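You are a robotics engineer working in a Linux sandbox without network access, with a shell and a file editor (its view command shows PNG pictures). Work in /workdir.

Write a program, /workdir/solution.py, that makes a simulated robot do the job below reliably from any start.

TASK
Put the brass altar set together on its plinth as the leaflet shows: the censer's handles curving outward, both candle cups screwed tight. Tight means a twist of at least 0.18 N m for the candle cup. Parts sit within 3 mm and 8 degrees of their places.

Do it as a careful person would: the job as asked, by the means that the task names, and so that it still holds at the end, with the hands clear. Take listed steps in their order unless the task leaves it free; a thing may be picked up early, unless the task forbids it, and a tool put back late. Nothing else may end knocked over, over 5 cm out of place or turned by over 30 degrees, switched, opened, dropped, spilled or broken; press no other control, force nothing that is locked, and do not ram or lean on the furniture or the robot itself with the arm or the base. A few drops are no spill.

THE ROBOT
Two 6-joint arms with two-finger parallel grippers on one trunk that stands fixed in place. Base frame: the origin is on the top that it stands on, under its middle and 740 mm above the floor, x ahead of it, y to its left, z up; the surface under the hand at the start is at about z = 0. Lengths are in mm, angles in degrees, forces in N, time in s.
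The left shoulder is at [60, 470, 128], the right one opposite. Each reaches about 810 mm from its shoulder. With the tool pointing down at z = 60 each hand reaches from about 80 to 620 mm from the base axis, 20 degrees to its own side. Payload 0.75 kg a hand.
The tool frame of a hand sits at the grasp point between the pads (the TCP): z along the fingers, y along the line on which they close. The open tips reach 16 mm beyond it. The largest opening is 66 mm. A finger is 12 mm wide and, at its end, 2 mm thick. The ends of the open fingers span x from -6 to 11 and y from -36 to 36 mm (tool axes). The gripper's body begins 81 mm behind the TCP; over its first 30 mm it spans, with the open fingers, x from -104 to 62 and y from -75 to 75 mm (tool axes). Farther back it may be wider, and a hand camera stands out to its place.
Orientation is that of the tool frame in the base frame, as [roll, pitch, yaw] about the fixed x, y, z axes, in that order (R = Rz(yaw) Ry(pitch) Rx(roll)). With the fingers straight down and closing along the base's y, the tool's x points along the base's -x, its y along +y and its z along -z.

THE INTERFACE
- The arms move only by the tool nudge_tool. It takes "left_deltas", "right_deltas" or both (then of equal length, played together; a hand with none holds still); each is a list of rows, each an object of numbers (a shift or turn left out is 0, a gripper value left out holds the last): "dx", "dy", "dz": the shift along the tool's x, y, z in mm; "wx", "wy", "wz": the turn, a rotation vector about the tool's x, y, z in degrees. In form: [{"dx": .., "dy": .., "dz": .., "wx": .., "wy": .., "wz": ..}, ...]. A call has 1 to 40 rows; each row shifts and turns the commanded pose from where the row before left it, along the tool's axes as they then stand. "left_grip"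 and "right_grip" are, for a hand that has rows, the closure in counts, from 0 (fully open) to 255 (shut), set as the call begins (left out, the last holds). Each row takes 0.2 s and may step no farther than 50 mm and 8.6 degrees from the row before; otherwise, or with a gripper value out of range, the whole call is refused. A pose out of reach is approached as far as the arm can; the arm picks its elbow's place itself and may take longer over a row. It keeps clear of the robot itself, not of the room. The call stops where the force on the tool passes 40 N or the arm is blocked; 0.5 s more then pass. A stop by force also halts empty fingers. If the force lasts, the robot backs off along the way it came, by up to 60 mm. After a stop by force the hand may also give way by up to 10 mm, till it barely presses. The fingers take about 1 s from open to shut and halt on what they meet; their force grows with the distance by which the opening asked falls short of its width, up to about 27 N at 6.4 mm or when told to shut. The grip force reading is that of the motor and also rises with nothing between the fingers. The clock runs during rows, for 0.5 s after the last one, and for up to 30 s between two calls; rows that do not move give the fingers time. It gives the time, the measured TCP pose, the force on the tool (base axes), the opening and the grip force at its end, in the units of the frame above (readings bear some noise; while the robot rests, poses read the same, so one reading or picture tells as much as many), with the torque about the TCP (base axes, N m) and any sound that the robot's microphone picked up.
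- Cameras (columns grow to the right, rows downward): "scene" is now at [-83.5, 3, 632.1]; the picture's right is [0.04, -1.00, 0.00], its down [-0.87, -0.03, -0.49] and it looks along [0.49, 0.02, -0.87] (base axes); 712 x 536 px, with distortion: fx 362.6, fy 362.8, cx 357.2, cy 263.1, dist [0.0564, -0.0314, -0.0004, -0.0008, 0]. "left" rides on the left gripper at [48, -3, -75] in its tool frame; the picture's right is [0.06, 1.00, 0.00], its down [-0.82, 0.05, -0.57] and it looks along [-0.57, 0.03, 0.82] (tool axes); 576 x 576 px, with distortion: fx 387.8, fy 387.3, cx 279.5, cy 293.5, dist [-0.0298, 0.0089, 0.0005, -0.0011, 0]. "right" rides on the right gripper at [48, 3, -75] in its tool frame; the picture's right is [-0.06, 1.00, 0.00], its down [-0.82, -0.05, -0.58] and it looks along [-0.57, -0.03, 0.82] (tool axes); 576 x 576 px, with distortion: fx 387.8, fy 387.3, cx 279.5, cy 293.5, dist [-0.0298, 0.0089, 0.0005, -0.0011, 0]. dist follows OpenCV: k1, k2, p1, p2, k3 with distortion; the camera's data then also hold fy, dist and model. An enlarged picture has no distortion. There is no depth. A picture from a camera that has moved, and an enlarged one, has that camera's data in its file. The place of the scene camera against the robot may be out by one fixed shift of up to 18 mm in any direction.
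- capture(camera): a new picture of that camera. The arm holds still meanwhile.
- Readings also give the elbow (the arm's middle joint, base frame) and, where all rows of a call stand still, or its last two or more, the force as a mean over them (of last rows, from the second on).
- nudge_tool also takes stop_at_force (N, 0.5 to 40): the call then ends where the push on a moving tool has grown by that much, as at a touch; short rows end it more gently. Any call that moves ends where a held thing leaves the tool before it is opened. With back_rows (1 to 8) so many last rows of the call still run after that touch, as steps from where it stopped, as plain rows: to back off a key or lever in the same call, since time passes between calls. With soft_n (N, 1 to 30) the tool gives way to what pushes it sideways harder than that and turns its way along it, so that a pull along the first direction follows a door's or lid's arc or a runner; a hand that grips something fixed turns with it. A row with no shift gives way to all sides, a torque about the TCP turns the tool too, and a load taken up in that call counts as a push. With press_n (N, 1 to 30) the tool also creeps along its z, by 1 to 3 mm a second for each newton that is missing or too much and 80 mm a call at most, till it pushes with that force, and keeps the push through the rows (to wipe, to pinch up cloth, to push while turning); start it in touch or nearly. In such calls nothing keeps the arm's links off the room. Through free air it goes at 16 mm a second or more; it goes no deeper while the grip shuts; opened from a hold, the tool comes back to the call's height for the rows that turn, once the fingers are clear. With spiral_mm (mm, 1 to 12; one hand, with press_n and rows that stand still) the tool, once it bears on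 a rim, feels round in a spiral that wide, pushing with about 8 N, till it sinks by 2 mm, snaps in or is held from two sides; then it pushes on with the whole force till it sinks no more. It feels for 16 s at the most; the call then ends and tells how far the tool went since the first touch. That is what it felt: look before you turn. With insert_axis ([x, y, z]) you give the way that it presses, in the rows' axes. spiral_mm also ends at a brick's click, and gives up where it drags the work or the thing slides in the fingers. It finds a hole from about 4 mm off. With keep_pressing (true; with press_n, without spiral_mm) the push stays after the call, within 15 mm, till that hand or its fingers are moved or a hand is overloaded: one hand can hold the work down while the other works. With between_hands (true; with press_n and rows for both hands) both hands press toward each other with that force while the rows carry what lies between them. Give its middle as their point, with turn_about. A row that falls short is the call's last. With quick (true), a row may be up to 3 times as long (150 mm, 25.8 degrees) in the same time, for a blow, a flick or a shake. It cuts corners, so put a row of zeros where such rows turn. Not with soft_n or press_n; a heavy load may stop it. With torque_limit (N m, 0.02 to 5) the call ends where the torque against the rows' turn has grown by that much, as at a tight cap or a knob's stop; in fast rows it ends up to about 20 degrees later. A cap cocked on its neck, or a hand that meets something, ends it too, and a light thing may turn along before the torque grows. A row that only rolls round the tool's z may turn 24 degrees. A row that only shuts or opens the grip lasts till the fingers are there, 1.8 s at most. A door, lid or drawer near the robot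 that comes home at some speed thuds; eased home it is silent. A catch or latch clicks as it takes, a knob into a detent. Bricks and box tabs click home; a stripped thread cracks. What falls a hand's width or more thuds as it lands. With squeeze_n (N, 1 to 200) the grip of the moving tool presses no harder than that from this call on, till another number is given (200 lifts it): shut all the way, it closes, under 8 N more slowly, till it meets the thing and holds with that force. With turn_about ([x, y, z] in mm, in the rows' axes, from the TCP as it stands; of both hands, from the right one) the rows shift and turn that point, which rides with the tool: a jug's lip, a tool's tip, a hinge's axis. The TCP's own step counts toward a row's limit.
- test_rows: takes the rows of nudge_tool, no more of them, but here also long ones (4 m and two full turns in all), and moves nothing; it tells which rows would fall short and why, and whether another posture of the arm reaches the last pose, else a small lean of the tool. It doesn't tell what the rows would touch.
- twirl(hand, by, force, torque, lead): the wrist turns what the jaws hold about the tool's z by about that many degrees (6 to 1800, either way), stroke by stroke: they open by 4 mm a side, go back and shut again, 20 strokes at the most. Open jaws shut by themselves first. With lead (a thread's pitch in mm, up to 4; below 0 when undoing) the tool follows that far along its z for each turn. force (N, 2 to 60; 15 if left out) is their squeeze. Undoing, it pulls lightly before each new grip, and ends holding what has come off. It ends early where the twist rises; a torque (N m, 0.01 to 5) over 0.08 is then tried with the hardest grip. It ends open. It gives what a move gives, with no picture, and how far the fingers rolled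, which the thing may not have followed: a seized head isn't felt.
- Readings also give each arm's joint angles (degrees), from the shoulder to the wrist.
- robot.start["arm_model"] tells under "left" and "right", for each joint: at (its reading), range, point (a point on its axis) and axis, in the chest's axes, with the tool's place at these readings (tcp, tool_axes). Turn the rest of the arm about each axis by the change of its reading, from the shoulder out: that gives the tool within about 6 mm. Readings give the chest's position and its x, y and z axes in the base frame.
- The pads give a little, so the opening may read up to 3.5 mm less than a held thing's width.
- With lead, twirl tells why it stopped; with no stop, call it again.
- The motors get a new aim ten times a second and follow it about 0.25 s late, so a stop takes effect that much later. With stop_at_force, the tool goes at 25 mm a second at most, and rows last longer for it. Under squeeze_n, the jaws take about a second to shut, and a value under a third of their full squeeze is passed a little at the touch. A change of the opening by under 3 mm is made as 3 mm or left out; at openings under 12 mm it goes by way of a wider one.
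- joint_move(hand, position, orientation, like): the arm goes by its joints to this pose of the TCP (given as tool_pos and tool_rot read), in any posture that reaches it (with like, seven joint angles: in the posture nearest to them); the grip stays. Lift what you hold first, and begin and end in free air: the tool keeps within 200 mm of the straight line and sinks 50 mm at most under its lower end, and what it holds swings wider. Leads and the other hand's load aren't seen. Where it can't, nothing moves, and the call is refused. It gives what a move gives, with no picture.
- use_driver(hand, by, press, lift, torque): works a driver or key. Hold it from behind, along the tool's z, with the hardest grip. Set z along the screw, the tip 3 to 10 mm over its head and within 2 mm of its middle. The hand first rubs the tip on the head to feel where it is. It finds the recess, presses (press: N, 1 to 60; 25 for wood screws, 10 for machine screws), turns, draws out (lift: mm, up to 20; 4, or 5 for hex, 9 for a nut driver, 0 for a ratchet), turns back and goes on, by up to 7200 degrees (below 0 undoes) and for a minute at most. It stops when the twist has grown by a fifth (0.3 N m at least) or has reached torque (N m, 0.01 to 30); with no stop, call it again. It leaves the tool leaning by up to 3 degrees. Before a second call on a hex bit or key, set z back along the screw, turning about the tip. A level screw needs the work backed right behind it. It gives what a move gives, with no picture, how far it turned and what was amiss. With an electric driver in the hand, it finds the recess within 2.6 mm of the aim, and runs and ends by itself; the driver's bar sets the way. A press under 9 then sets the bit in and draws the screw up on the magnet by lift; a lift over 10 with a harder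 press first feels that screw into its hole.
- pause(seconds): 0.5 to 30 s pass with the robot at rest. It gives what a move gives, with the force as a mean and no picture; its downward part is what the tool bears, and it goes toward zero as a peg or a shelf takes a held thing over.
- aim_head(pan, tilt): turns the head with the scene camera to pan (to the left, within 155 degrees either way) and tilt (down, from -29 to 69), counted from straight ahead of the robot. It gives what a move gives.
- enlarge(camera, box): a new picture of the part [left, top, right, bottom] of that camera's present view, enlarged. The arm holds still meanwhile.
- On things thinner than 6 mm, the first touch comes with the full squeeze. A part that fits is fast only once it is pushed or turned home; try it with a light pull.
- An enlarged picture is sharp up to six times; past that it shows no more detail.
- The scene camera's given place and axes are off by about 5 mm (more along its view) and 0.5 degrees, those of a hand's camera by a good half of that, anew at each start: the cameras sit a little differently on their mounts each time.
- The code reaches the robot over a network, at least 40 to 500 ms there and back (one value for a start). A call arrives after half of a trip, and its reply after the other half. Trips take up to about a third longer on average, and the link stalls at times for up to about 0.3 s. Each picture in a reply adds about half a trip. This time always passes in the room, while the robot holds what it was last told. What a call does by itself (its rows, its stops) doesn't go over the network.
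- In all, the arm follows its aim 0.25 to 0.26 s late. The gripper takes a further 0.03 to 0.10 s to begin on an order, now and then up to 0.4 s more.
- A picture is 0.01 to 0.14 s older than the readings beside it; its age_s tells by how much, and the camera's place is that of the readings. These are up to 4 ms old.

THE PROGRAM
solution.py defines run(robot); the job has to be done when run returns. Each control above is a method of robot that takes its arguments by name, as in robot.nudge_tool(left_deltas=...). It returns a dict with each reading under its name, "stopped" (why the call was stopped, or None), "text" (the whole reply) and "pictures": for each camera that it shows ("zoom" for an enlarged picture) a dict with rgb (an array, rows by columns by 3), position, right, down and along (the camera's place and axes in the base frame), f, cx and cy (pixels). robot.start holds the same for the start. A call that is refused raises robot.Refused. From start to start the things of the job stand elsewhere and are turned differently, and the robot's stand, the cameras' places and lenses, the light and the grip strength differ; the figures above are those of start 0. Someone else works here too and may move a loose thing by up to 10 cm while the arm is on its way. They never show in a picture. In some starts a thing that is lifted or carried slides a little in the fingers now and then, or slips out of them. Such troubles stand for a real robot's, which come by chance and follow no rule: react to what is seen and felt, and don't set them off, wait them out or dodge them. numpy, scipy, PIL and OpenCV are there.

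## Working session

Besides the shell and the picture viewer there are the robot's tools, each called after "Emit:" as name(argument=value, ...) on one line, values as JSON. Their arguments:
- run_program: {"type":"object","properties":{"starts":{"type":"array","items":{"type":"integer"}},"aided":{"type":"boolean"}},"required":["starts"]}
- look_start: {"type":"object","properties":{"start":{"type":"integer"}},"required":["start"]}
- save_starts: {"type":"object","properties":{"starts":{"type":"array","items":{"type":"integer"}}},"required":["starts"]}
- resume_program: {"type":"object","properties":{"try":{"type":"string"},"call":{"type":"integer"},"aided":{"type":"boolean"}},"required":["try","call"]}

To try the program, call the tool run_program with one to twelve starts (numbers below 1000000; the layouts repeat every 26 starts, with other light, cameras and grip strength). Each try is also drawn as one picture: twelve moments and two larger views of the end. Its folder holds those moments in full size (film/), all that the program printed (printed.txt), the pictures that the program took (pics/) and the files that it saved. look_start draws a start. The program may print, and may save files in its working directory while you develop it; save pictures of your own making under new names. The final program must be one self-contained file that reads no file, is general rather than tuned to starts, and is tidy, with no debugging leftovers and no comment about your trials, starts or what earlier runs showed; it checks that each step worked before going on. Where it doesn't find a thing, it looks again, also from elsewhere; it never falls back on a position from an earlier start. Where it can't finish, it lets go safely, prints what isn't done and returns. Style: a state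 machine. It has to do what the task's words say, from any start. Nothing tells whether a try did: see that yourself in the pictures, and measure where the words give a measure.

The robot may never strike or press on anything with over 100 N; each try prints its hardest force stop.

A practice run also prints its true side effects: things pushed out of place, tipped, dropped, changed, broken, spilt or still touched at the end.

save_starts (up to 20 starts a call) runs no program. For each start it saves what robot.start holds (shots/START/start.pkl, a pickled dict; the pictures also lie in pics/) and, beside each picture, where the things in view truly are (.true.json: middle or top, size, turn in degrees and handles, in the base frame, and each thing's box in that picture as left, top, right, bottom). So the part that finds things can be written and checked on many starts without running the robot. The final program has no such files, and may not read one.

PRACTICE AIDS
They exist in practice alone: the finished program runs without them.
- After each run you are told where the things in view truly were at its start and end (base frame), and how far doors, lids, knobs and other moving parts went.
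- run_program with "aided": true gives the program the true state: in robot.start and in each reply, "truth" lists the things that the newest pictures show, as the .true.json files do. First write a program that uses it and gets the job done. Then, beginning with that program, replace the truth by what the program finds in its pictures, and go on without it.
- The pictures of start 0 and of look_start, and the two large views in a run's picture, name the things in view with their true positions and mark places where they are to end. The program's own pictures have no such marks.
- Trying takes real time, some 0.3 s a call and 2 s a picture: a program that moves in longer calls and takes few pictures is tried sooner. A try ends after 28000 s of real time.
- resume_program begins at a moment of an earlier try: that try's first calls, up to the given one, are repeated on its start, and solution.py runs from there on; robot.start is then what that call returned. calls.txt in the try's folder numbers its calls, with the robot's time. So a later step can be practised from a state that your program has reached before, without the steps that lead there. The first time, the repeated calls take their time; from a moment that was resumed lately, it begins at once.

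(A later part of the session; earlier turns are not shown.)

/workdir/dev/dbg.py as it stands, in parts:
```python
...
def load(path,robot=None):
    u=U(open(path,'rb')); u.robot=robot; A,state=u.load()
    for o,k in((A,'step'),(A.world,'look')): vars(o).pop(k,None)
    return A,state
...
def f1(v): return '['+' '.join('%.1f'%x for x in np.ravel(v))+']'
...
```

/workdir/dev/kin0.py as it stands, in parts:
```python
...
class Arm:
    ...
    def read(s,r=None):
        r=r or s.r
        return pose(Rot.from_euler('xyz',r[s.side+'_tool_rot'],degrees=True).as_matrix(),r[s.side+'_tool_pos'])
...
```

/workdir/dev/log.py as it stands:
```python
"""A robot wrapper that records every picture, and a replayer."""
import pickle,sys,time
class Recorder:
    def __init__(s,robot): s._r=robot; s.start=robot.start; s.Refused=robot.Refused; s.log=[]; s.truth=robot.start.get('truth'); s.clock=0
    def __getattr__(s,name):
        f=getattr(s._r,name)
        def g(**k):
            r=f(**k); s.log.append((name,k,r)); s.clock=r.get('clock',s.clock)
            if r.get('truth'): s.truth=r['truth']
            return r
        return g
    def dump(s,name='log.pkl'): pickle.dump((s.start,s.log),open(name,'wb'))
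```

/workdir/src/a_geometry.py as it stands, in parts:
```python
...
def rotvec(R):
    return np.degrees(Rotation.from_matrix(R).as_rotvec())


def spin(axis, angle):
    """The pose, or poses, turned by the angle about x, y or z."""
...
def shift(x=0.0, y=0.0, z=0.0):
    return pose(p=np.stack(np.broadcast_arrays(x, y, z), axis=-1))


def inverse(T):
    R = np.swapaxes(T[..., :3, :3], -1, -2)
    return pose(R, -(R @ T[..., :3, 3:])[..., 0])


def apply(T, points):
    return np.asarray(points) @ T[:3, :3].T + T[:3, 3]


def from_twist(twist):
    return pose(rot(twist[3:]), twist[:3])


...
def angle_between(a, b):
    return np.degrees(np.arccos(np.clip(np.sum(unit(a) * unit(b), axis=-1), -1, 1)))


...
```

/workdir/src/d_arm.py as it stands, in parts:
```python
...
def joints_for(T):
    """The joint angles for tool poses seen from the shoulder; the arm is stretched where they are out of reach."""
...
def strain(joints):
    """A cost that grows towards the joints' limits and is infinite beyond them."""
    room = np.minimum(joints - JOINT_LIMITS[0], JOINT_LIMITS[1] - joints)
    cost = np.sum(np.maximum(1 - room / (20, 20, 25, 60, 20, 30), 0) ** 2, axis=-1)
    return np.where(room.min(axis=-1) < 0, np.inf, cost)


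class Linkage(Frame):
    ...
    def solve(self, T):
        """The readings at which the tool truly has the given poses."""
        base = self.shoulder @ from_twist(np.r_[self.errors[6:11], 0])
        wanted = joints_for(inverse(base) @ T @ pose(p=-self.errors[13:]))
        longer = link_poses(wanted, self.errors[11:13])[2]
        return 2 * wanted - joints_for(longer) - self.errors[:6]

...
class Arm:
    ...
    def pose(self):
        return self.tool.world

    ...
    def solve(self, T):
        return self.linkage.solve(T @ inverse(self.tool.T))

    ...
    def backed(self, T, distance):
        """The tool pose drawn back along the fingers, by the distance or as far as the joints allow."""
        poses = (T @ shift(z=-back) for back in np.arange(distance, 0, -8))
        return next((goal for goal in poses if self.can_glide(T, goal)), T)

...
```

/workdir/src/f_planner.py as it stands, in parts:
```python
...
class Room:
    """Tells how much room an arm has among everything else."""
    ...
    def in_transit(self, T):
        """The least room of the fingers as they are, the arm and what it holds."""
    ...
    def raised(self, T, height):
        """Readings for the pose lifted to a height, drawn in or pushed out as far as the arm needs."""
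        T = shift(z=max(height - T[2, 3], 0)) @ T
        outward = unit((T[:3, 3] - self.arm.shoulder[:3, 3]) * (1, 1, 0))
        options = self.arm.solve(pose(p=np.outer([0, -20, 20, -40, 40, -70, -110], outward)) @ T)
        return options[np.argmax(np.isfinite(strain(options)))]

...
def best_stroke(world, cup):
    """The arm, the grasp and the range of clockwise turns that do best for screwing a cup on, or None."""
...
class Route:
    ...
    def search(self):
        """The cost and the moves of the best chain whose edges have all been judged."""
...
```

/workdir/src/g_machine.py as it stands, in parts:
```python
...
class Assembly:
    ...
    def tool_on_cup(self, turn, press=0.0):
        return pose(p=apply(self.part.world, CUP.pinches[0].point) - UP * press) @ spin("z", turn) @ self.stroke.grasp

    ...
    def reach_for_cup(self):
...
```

```bash
cd /workdir; cp -r src old/src_018; for s in 0 1 3 5; do echo == $s; grep -E "stroke|twist" runs/018_start$s/trace.txt | awk '/stroke/{if(a)print a; if(b)print b; print; a="";b="";n=0} /twist/{n++; if(n==2)print; a=b; b=$0} END{print a; print b}' | cut -c1-200; done
```

```text
== 0
      stroke left lean 0 480 240
      twist 6 8 9 7 3 7 5 7 4 3 5 2 7 4 0 2 8 5 3 8 8 7 9 6 3 3 6 4
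      twist 5 4 7 8 7 5 9 6 4 5 10 9 9 8 2 5 1 9 3 7 6 9 9 8 6 6 9 7
      twist 8 10 5 8 6 7 4 3 12 6 2 1 8 8 5 6 6 8 10 6 4 8 14 24 24 32
      stroke right lean 20 480 350
      stroke right lean 30 490 340
      stroke right lean 30 490 340
      stroke right lean 30 490 340
      stroke right lean 30 490 340
      stroke right lean 30 490 340
      stroke right lean 20 470 350
      twist 1 3 9 9 4 3 3 12 13 6 7 10 1 2 3 7
      twist -1
      twist 1 -3 11 14 29 33
== 1
      stroke right lean 10 490 330
      twist -3 2 11 5 4 8 -1 1 1 2 4 6 8 10 6 3 7 9 7
      twist 7 6 5 2 3 5 4 6 9 7 6 7 6 10 8 16 8 8 5 10 12
      twist 7 5 1 5 3 5 0 2 4 3 6 9 8 13 22 24 24 29
      stroke left lean 0 480 240
      twist 7 9 9 11 10 9 7 5 5 7 9 6 6 7 9 3 8 4 5 6 6 4 7 8 11 6 4 4
      twist 8 11 8 9 5 3 2 7 4 4 4 5 6 4 4 6 8 7 0 6 6 1 3 3 5 7 3 2
      twist 6 7 6 12 10 8 5 8 9 3 4 6 8 7 6 6 7 6 8 3 5 10 14 13 22 24 26 32
== 3
      stroke right lean 20 470 350
      twist 0 -2 -2 2 -1 6 1 6 1 2 4 6 2 -1
      twist 10 8 12 2 2 -6 -1 -1 -1 -1 5 4 8 5 10 6 2 6
      twist 6 10 18 26 25
      stroke left lean 0 490 250
      twist 5 3 6 8 7 4 0 7 7 7 5 7 5 11 7 8 5 7 7 7 6 5 4 6 3 8 4 8
      twist 5 5 6 2 8 9 3 9 6 7 4 3 6 7 4 5 5 8 7 9 10 13 14 8
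      twist 5 10 17 21 24 25 25
== 5
      stroke right lean 30 480 350
      twist -4 0 1 0 -1 -3 0 2 -3 -4 -5 2 -2 3 7 3
      twist 0 0 1 3 4 2 5 2 2 6 0 5 1 10 9 9
      twist 0 6 8 9 10 3 2 11 10 7 10 8 14 16 26 27
      stroke left lean 0 490 250
      twist 9 4 6 6 7 7 2 8 4 5 5 6 4 3 7 0 7 5 8 6 7 2 7 8 7 2 5 3
      twist 12 8 9 5 7 8 8 5 6 3 4 8 3 8 6 7 7 10 4 7 8 7 5 11 10 14
      twist 5 16 26 30 37
```

View /workdir/runs/018_start5/film.png

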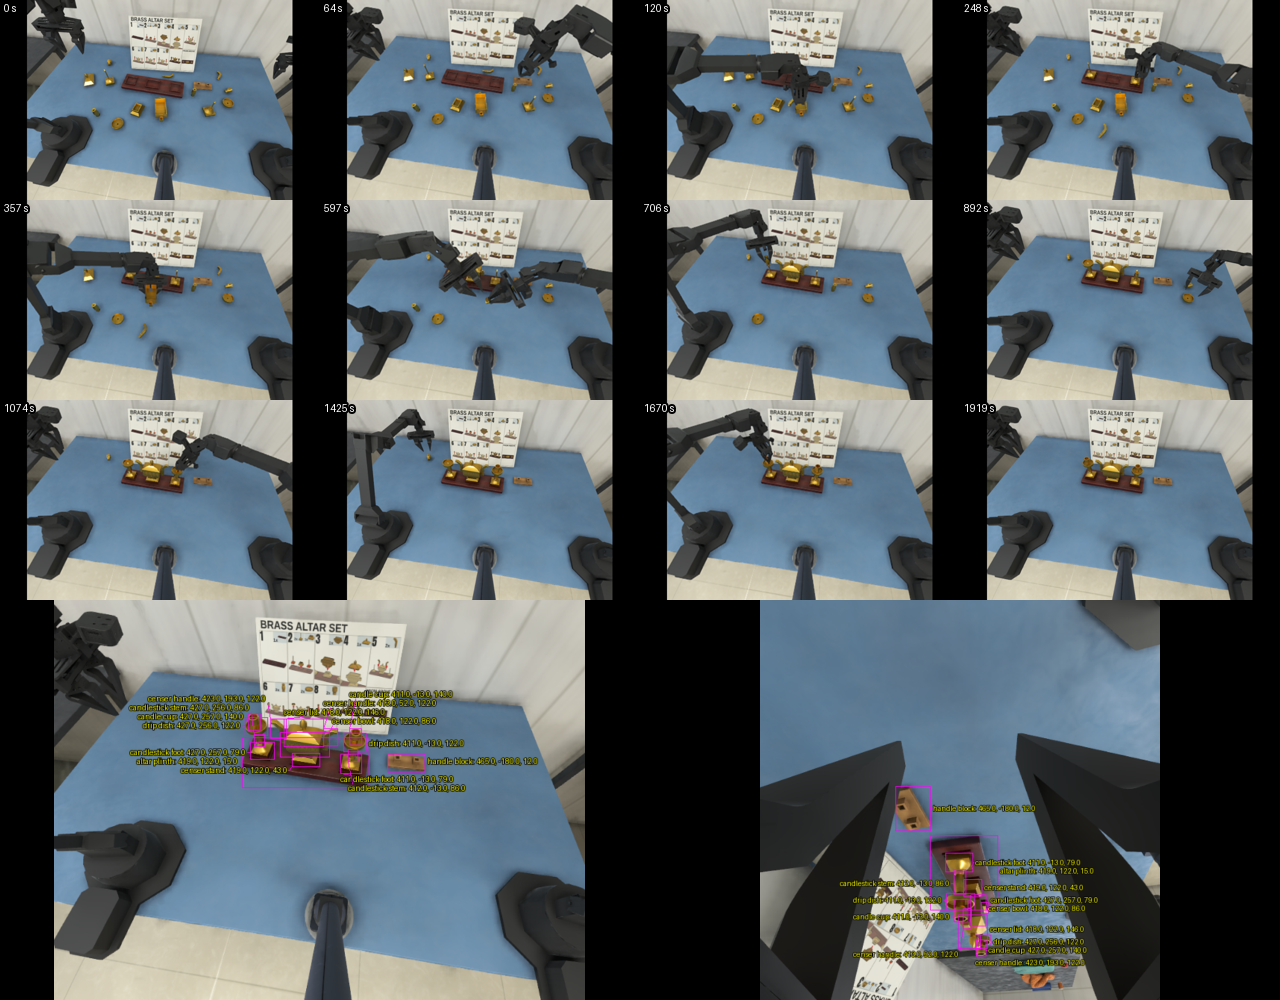

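```bash
cd /workdir/dev && cat > t33.py <<'E'
from u import *
from d_arm import *
import glob
def frames(q):
    a,s,e,r,p,t=q; F=[spin('z',a)]; F.append(F[-1]@spin('y',s)); F.append(F[-1]@shift(59.55,0,300)@spin('y',e)); F.append(F[-1]@shift(z=200)@spin('z',r))
    F.append(F[-1]@shift(z=100)@spin('y',p)); F.append(F[-1]@shift(z=70)@spin('z',t)); return F,[2,1,1,2,1,2]
MASS=[(0.8,(0,0,0)),(0.79,(20,0,206)),(0.32,(0,0,105)),(0.41,(0,0,51)),(0.115,(0,0,47)),(0.66,(-12,0,40))]
rows=[]
for run in sorted(glob.glob('../runs/018*')):
    L=pickle.load(open(run+'/log.pkl','rb')); last={}
    for n,(nm,k,r) in enumerate(L):
        for side,y in(('left',470),('right',-470)):
            if side+'_tool_pos' not in r: continue
            T=pose(Rotation.from_euler('xyz',r[side+'_tool_rot'],degrees=True).as_matrix(),np.array(r[side+'_tool_pos'])-(60,y,128))
            q=joints_for(T); q0=last.get(side); last[side]=q
            if q0 is None or nm!='nudge_tool' or side+'_deltas' not in k or len(k[side+'_deltas'])<4 or r[side+'_grasp_force']>8: continue
            F,ax=frames(q); f,m=np.array(r[side+'_force']),np.array(r[side+'_torque'])
            tau=[G[:3,a]@(m+np.cross((T[:3,3]-G[:3,3])/1000,f)) for G,a in zip(F,ax)]
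            g=[sum(G[:3,a]@np.cross((apply(H,c)-G[:3,3])/1000,(0,0,-9.81*M)) for H,(M,c) in zip(F[j:],MASS[j:])) for j,(G,a) in enumerate(zip(F,ax))]
            rs=[x for x in k[side+'_deltas'] if any(abs(v)>1e-6 for v in x.values())]
            if len(rs)<2: continue
            B=T@inverse(from_twist(np.array([rs[-1].get(c,0) for c in('dx','dy','dz','wx','wy','wz')]))); d=q-joints_for(B)
            rows.append(np.r_[tau,g,d,q-q0])
R=np.array(rows); print(len(R))
for j in range(6):
    t,g,d,D=R[:,j],R[:,6+j],R[:,12+j],R[:,18+j]; ok=(np.abs(d)>.15)&(np.abs(D)>2)&(d*D>0); s=np.sign(d[ok]); g=g[ok]; t=t[ok]
    A=np.c_[np.ones(ok.sum()),g,s,s*np.abs(g)] if j else np.c_[np.ones(ok.sum()),s]
    x=np.linalg.lstsq(A,t,rcond=None)[0]; res=(A@x-t).std(); se=res*np.sqrt(np.diag(np.linalg.inv(A.T@A)))
    print(j,ok.sum(),'load',np.percentile(np.abs(g),[5,50,95]).round(2),'off,g,f0,c',x.round(3),'+-',se.round(3),'res %.3f'%res)
E
python t33.py
```

```text
421
0 174 load [0. 0. 0.] off,g,f0,c [ 0.09 -0.13] +- [0.07 0.07] res 0.928
1 194 load [2.07 5.14 8.59] off,g,f0,c [-1.84  0.47 -0.72 -0.1 ] +- [0.17 0.03 0.17 0.03] res 0.965
2 216 load [2.66 3.56 3.84] off,g,f0,c [ 4.21 -1.16 -0.58 -0.61] +- [1.55 0.43 1.55 0.43] res 1.086
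3 76 load [0.07 0.28 0.6 ] off,g,f0,c [ 0.03  0.13  0.24 -1.1 ] +- [0.04 0.17 0.1  0.29] res 0.344
4 263 load [0.01 0.08 0.32] off,g,f0,c [-0.24  2.07 -0.09 -2.05] +- [0.09 0.64 0.13 0.9 ] res 1.427
5 212 load [0.   0.   0.04] off,g,f0,c [ 0.   -0.39 -0.02  0.54] +- [0.   0.13 0.   0.14] res 0.029
```

```bash
cd /workdir/dev && sed -e 's/tau=\[G\[:3,a\]@(m+np.cross((T\[:3,3\]-G\[:3,3\])\/1000,f)) for G,a in zip(F,ax)\]/tau=[G[:3,a]@(m if j>2 else np.cross((T[:3,3]-G[:3,3])\/1000,f)) for j,(G,a) in enumerate(zip(F,ax))]/' t33.py > t34.py && python t34.py; python - <<'E'
import pickle
L=pickle.load(open('/workdir/runs/018_start1/log.pkl','rb'))
print(L[-30][2]['text'][:1200])
E
```

```text
421
0 174 load [0. 0. 0.] off,g,f0,c [ 0.09 -0.21] +- [0.07 0.07] res 0.950
1 194 load [2.07 5.14 8.59] off,g,f0,c [-1.95  0.49 -1.01 -0.08] +- [0.18 0.03 0.18 0.03] res 1.030
2 216 load [2.66 3.56 3.84] off,g,f0,c [ 4.19 -1.14 -1.65 -0.35] +- [1.49 0.41 1.49 0.41] res 1.042
3 76 load [0.07 0.28 0.6 ] off,g,f0,c [-0.01 -0.   -0.07 -0.03] +- [0.01 0.02 0.01 0.04] res 0.045
4 263 load [0.01 0.08 0.32] off,g,f0,c [-0.01 -0.06 -0.3   0.13] +- [0.01 0.04 0.01 0.06] res 0.092
5 212 load [0.   0.   0.04] off,g,f0,c [ 0.   -0.39 -0.02  0.54] +- [0.   0.13 0.   0.14] res 0.029
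clock: 1908.9
left_tool_pos: [432.9, 205.5, 158.4]
left_tool_rot: [177.0, 2.5, -124.7]
left_force: [7.2, -3.0, -9.0]
left_torque: [-0.27, -0.71, 0.07]
left_opening: 25.2
left_grasp_force: 33.2
left_joint angles: [36.4, 22.3, 0.0, 72.6, -2.3, 88.2, 91.9]
left_elbow: [196.0, 370.1, 383.1]
right_tool_pos: [295.8, -472.3, 281.6]
right_tool_rot: [-178.2, 9.5, -101.2]
right_force: [-0.8, -0.3, 0.0]
right_torque: [0.0, -0.01, -0.03]
right_opening: 40.6
right_grasp_force: 0.1
right_joint angles: [-8.5, -24.4, 0.0, 104.3, 9.4, 97.8, -85.7]
right_elbow: [-8.9, -459.9, 425.9]
left joints allow a turn about the tool's z of: [260.0, -80.0]
chest position: [-0.1, -0.1, 127.9]
chest axes: [[1.0, 0.0, -0.0001], [0.0, 1.0, 0.0], [0.0001, 0.0, 1.0]]
head pan, tilt: [8.1, 58.0]
```

```bash
cd /workdir/dev && cat > t35.py <<'E'
from u import *
from d_arm import *
import glob,re
def dump(run,a,b):
    L=pickle.load(open(run+'/log.pkl','rb')); out=[]; T0=None
    for nm,k,r in L[a:b]:
        side='left' if 'left_deltas' in k else 'right' if 'right_deltas' in k else None
        if not side or r[side+'_grasp_force']<8: continue
        T=pose(Rotation.from_euler('xyz',r[side+'_tool_rot'],degrees=True).as_matrix(),r[side+'_tool_pos']); T0=T if T0 is None else T0
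        m=np.array(r[side+'_torque']); out.append((-(rotvec(T[:3,:3]@T0[:3,:3].T)[2])%360,100*m@T[:3,2]/T[2,2],-100*m[2]*-1,r[side+'_opening'],r[side+'_grasp_force']))
    o=np.array(out)[-9:]
    print(' '.join('%.0f:%.0f/%.0f/%.1f'%tuple(x[:4]) for x in o),'g%.0f'%o[-1,4],'lean %.0f'%angle_between(T[:3,2],-UP))
if __name__=='__main__':
  for run in sorted(glob.glob('../runs/'+sys.argv[1]+'*')):
    st=re.findall(r'^\[(\d+) .*?\] (\w+)',open(run+'/trace.txt').read(),flags=re.M)
    for (a,s),(b,t) in zip(st,st[1:]):
        if s=='screw' and t!='screw': dump(run,int(a),int(b))
E
python t35.py 018; for r in ../runs/01[1-6]*; do echo $r $(wc -l < $r/printed.txt); done; tail -30 ../runs/016_start0/printed.txt | cut -c1-220
```

```text
156:8/8/25.1 164:11/10/25.1 174:7/6/25.1 183:3/4/25.1 192:8/8/25.1 201:15/14/25.1 209:24/24/25.1 212:24/24/25.1 215:32/32/25.1 g26 lean 3
0:-7/-2/25.1 3:1/14/25.1 12:-2/15/25.1 21:10/8/25.1 30:15/28/25.1 38:30/38/25.1 41:34/39/25.1 g27 lean 19
83:3/5/25.7 92:6/8/25.7 101:7/11/25.7 110:6/11/25.7 118:11/18/25.7 127:21/25/25.7 130:23/28/25.7 133:23/30/25.7 136:28/34/25.7 g33 lean 12
174:4/3/25.0 183:6/5/25.0 192:11/10/25.0 201:16/14/25.0 210:16/13/25.0 213:23/22/25.0 216:26/24/25.0 219:27/26/25.0 222:33/32/25.0 g33 lean 4
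0:4/3/25.9 3:7/22/25.9 11:10/25/25.9 14:19/29/25.9 17:26/34/25.9 20:25/34/25.9 g33 lean 20
0:-2/-2/25.9 3:4/5/25.9 12:10/10/25.9 21:18/17/25.9 24:22/21/25.9 26:25/24/25.9 30:25/25/25.9 33:26/25/25.9 g33 lean 1
61:9/13/25.2 70:8/6/25.2 79:8/13/25.2 82:10/14/25.5 85:9/18/25.2 94:16/27/25.2 97:18/33/25.2 100:26/23/25.2 103:27/34/25.2 g26 lean 28
0:-6/-6/25.8 3:5/5/25.5 12:16/16/25.2 20:26/26/25.2 23:30/30/25.2 26:37/37/25.2 g26 lean 1
../runs/011_start0 3
../runs/012_start0 13
../runs/013_start0 27
../runs/014_start0 3
../runs/015_start0 31
../runs/016_start0 53
65 j6 58.0 tz -0.07 F [10.2 -7.3 0.5] op 26.1 [(33.0, 142.0), (-90.0, 15.0)]
80 j6 72.7 tz -0.02 F [9.7 -5.5 -0.4] op 26.1 [(18.0, 141.0), (-90.0, 15.0)]
95 j6 87.6 tz -0.05 F [13.0 -7.5 0.8] op 26.1 [(4.0, 141.0), (-90.0, 15.0)]
110 j6 102.8 tz -0.01 F [7.7 -6.4 -0.3] op 26.1 [(-12.0, 141.0), (-90.0, 15.0)]
125 j6 118.1 tz -0.06 F [13.1 -9.1 3.6] op 26.1 [(-27.0, 141.0), (-90.0, 15.0)]
140 j6 132.9 tz -0.07 F [9.5 -7.7 -0.3] op 26.1 [(-41.0, 141.0), (-90.0, 15.0)]
140 j6 133.2 tz 0.01 F [6.0 -6.3 -1.5] op 42.1 [(-41.0, 140.0), (-90.0, 15.0)]
-115 j6 -121.3 tz -0.08 F [-8.8 7.4 -0.9] op 25.0 [(-56.0, 141.0), (-90.0, 15.0)]
-100 j6 -106.3 tz -0.10 F [-7.5 7.9 0.1] op 25.0 [(-71.0, 140.0), (-90.0, 15.0)]
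-85 j6 -91.6 tz -0.06 F [-7.3 6.1 0.1] op 25.0 [(-86.0, 141.0), (-90.0, 15.0)]
-70 j6 -76.3 tz -0.09 F [-8.7 6.3 0.4] op 25.0 [(-102.0, 141.0), (-90.0, 15.0)]
-55 j6 -61.3 tz -0.02 F [-8.9 7.7 -0.2] op 25.0 [(-117.0, 141.0), (-90.0, 15.0)]
-40 j6 -46.4 tz -0.03 F [-7.2 5.2 0.4] op 25.0 [(-132.0, 141.0), (-90.0, 15.0)]
-25 j6 -31.9 tz -0.15 F [-9.7 6.4 -0.4] op 25.0 [(-147.0, 141.0), (-90.0, 15.0)]
-10 j6 -17.4 tz -0.25 F [-4.8 3.0 -0.3] op 25.0 [(-161.0, 141.0), (-90.0, 15.0)]
5 j6 -2.7 tz -0.35 F [3.5 -3.2 6.8] op 25.4 [(-169.0, 141.0), (-90.0, 15.0)]
20 j6 12.7 tz -0.09 F [13.3 -9.7 3.7] op 21.8 [(-169.0, 143.0), (-90.0, 15.0)]
Traceback (most recent call last):
  File "solution.py", line 25, in hook
    turn(a,-3); rep(); high+=abs(np.array(arm.reply['left_torque'])@arm.pose[:3,2])>.2
    ~~~~^^^^^^
  File "solution.py", line 10, in turn
    arm.follow(arm.solve(np.array([at(x,dz) for x in np.linspace(a0[0],a,n+1)[1:]])),**k); a0[0]=a
    ~~~~~~~~~~^^^^^^^^^^^^^^^^^^^^^^^^^^^^^^^^^^^^^^^^^^^^^^^^^^^^^^^^^^^^^^^^^^^^^^^^^^^
  File "/workdir/src/d_arm.py", line 173, in follow
    self.call("nudge_tool", **{self.side + "_deltas": rows[first:first + 40]}, **options)
    ~~~~~~~~~^^^^^^^^^^^^^^^^^^^^^^^^^^^^^^^^^^^^^^^^^^^^^^^^^^^^^^^^^^^^^^^^^^^^^^^^^^^^
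  File "/workdir/src/d_arm.py", line 143, in call
    raise Trouble(f"the {self.side} arm was stopped: {self.reply['stopped']}")
d_arm.Trouble: the left arm was stopped: stopped in row 3 (left hand): the held thing left the tool; the commanded pose is now the measured one
```

```bash
cd /workdir/dev && sed -n '/^\[796 /,/^\[841 /p' ../runs/018_start0/trace.txt | cut -c1-140 | grep -v push | head -40; ls ../runs/018_start0/snap | grep -E "^08[2-3]"; cat > t36.py <<'E'
from dbg import *
for f in sorted(glob.glob('/workdir/runs/018_start0/snap/08[23]*reach_for_cup.pkl'))[:2]:
    A,_=load(f); w=A.world; A.part=w.seated[A.place]; A.stroke=best_stroke(w,A.part); arm=A.stroke.arm
    goal=arm.backed(A.tool_on_cup(A.stroke.first),45); room=Room(w,arm)
    print(f1(arm.joints),f1(arm.solve(goal)),strain(arm.solve(goal)),room.in_transit(arm.pose),room.in_transit(goal),gap(goal,A.tool_on_cup(A.stroke.first)),arm.opening)
    for h in(0,30,60,100): print(h,f1(room.raised(goal,goal[2,3]+h)),f1(room.raised(arm.pose,goal[2,3]+h)))
E
python t36.py; grep -A2 -h "leave_cup" ../runs/018*/trace.txt | grep offset
```

```text
[796 1377s 1722r] insert 
   look 105 s3.7 cup:89/63/95 plinth:100/98/- foot:-/100/- bowl:100/88/- lid:75/100/100 handle:-/96/66 stem:-/88/82 dish:98/95/97 NOT foot s
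      offset [1.8 -1.5 8.4 0.2 -0.8 0.0]
[803 1386s 1746r] align 
   look 106 s3.2 cup:86/61/93 plinth:-/98/- foot:-/100/- bowl:100/87/- lid:61/97/100 handle:-/95/60 stem:-/88/81 dish:98/95/97 NOT foot stan
      offset [3.8 -0.1 12.1 0.6 -0.8 0.0]
[812 1396s 1760r] insert 
   look 107 s7.8 cup:82/80/100 plinth:80/95/- foot:-/77/- bowl:100/89/- lid:76/95/97 handle:-/96/62 stem:-/88/84 dish:93/93/98 NOT foot stan
      offset [-1.4 0.1 1.4 0.4 -0.3 0.0]
[821 1405s 1789r] release 
   look 108 s7.2 cup:90/94/100 plinth:88/98/- foot:-/69/- bowl:100/86/- lid:71/93/97 handle:-/95/76 stem:-/89/83 dish:77/-/- dish:97/96/100 
      offset [-0.9 -0.1 1.2 0.3 -0.6 0.0]
[826 1412s 1801r] choose 
[826 1412s 1801r] reach_for_cup 
Trouble in 'reach_for_cup': no clear way for the right arm
      stroke right lean 20 480 350
[826 1412s 1801r] recover 
[826 1412s 1801r] survey 
   look 109 s2.8 plinth:94 foot:70 foot:66 bowl:100 lid:100 handle:92 handle:94 dish:95 dish:76 NOT stand stem stem cup cup
[829 1422s 1806r] choose 
[829 1422s 1806r] reach_for_cup 
Trouble in 'reach_for_cup': no clear way for the right arm
      stroke right lean 30 490 340
[829 1422s 1806r] recover 
[829 1422s 1806r] survey 
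   look 110 s1.6 plinth:94 foot:70 foot:66 bowl:100 lid:96 handle:92 handle:94 dish:94 dish:72 NOT stand stem stem cup cup
[831 1425s 1809r] choose 
[831 1425s 1809r] reach_for_cup 
Trouble in 'reach_for_cup': no clear way for the right arm
      stroke right lean 30 490 340
[831 1425s 1809r] recover 
[831 1425s 1809r] survey 
   look 111 s1.1 plinth:94 foot:60 foot:66 bowl:100 lid:96 handle:92 handle:94 dish:94 dish:76 NOT stand stem stem cup cup
[833 1428s 1812r] choose 
[833 1428s 1812r] reach_for_cup 
Trouble in 'reach_for_cup': no clear way for the right arm
      stroke right lean 30 490 340
[833 1428s 1812r] recover 
[833 1428s 1812r] survey 
   look 112 s1.0 plinth:93 foot:70 foot:66 bowl:93 lid:92 handle:92 handle:94 dish:94 dish:75 NOT stand stem stem cup cup
0821_release.pkl
0826_choose.pkl
0826_reach_for_cup.pkl
0826_recover.pkl
0826_survey.pkl
0829_choose.pkl
0829_reach_for_cup.pkl
0829_recover.pkl
0829_survey.pkl
0831_choose.pkl
0831_reach_for_cup.pkl
0831_recover.pkl
0831_survey.pkl
0833_choose.pkl
0833_reach_for_cup.pkl
0833_recover.pkl
0833_survey.pkl
0835_choose.pkl
0835_reach_for_cup.pkl
0835_recover.pkl
0835_survey.pkl
0837_choose.pkl
0837_reach_for_cup.pkl
0837_recover.pkl
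0837_survey.pkl
0839_choose.pkl
0839_reach_for_cup.pkl
[34.7 15.0 93.8 55.8 48.4 -79.1] [42.8 42.5 36.2 18.9 96.9 -70.4] inf 23.3963262941859 8.668848862176127 (np.float64(20.99999999999999), np.float64(0.0)) 40.3
0 [42.5 36.8 46.1 19.1 92.9 -71.9] [34.7 15.0 93.9 55.8 48.4 -79.1]
30 [42.3 32.1 48.6 19.1 95.1 -71.4] [34.7 13.6 90.6 52.6 51.1 -74.2]
60 [42.3 34.3 39.0 19.5 102.1 -68.9] [34.7 12.5 86.4 49.4 54.4 -68.9]
100 [41.8 28.5 40.9 19.9 105.9 -67.9] [34.7 11.9 79.6 45.8 59.3 -62.4]
[-10.1 -23.7 104.4 11.9 99.0 -82.4] [39.6 46.1 35.4 29.6 98.1 -82.1] inf 25.0 7.022470551202957 (np.float64(4.999999999999999), np.float64(1.2074182697257333e-06)) 40.3
0 [39.3 40.1 46.1 29.6 94.1 -84.6] [-10.1 -23.7 104.4 11.9 99.0 -82.4]
30 [39.3 41.3 38.3 30.0 99.9 -81.3] [-10.1 -23.7 104.4 11.9 99.0 -82.4]
60 [38.9 36.3 41.3 30.2 101.7 -80.6] [-10.1 -23.7 104.4 11.9 99.0 -82.4]
100 [38.3 29.8 44.9 30.6 104.6 -79.6] [-10.1 -23.7 104.4 11.9 99.0 -82.4]
      offset [-0.1 -0.2 -2.8 0.4 -0.8 -0.0]
      offset [-0.7 -0.2 -2.8 0.2 -0.2 0.0]
      offset [0.3 0.1 -2.8 0.0 -0.1 -0.0]
      offset [-0.8 0.3 -2.9 -0.4 -1.6 -0.0]
      offset [0.2 -0.5 -2.9 0.1 0.4 0.0]
      offset [0.3 0.4 -2.9 -0.3 1.0 -0.0]
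      offset [-0.5 -0.6 -2.8 0.4 0.1 -0.0]
      offset [0.3 0.5 -2.9 -0.4 0.5 0.0]
```

```bash
cd /workdir/dev && grep -h "Not borne" ../runs/018*/trace.txt | sort | uniq -c; sed -n '/^\[185 .*reach/,/grasp/p' ../runs/018_start5/trace.txt | cut -c1-120; for s in 0 1 3 5; do echo $s $(awk '/^\[/{st=$4} /look [0-9]+ s/{s=substr($3,2)+0; if(s>7)printf "%s:%s:%s:%s ", $2, st, $3, $4}' ../runs/018_start$s/trace.txt); done; grep -h "shut" ../runs/018_start5/trace.txt | awk '{print $2,$4,$6}' | head -22 | tr '\n' ';'; python - <<'E'
import pickle,glob,re
for f in sorted(glob.glob('/workdir/runs/018*/log.pkl')):
    L=pickle.load(open(f,'rb'))
    print([(i,l) for i,(n,k,r) in enumerate(L) for l in r.get('text','').split('\n') if re.search('sound|heard|thud|click|crack',l)][:6])
E
```

```text
      1 Not borne out by the last look: stand
[185 320s 240r] reach take:l0 seat:l0 bowl
   forget bowl [253.6 51.6 36.1]
[188 329s 244r] survey 
   look 34 s1.5 plinth:75 foot:62 foot:62 stand:52 
   found bowl q0.93 [293.6 106.9 36.0] tilt 0
[192 338s 250r] choose 
[192 338s 251r] reach take:l0 seat:l0 bowl
   look 35 s1.6 bowl:98/93 
[196 347s 256r] grasp 
0 6:calibrate:s7.2:plinth:50 72:align:s9.3:dish:82/98/84 86:align:s10.3:cup:97/100/89 107:insert:s7.8:cup:82/80/100 108:release:s7.2:cup:90/94/100
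1 7:calibrate:s8.0:plinth:90 27:align:s9.1:stand:70/96/84 101:grasp:s7.8:cup:85
3 7:calibrate:s8.3:plinth:99 15:align:s7.1:foot:100/93/82 46:align:s7.3:handle:-/100/69 58:release:s7.1:handle:100/98/- 73:align:s7.4:dish:79/95/88 106:align:s8.8:cup:94/-/91 111:reach_for_cup:s7.8:cup:-/96/78
5 53:insert:s7.9:handle:100/95/100 54:release:s7.8:handle:92/95/90 109:align:s7.4:cup:100/100/84 112:align:s7.2:cup:100/100/91
8.1 9.0 26.0;5.5 6 26.3;5.5 6 26.3;37.1 36 25.5;55.7 56 25.9;18.3 19 25.7;11.0 11.5 25.8;11.6 12.0 26.1;11.0 11.5 26.1;12.2 12.0 26.5;23.8 25.3 26.3;23.8 25.3 26.4;57.1 58 25.8;57.1 58 25.6;25.2 26.6 26.0;26.1 26.6 26.3;25.5 26.6 26.1;25.2 26.6 26.0;26.1 26.6 26.0;25.8 26.6 26.0;25.2 26.6 25.9;25.8 26.6 25.9;[]
[]
[]
[]
```

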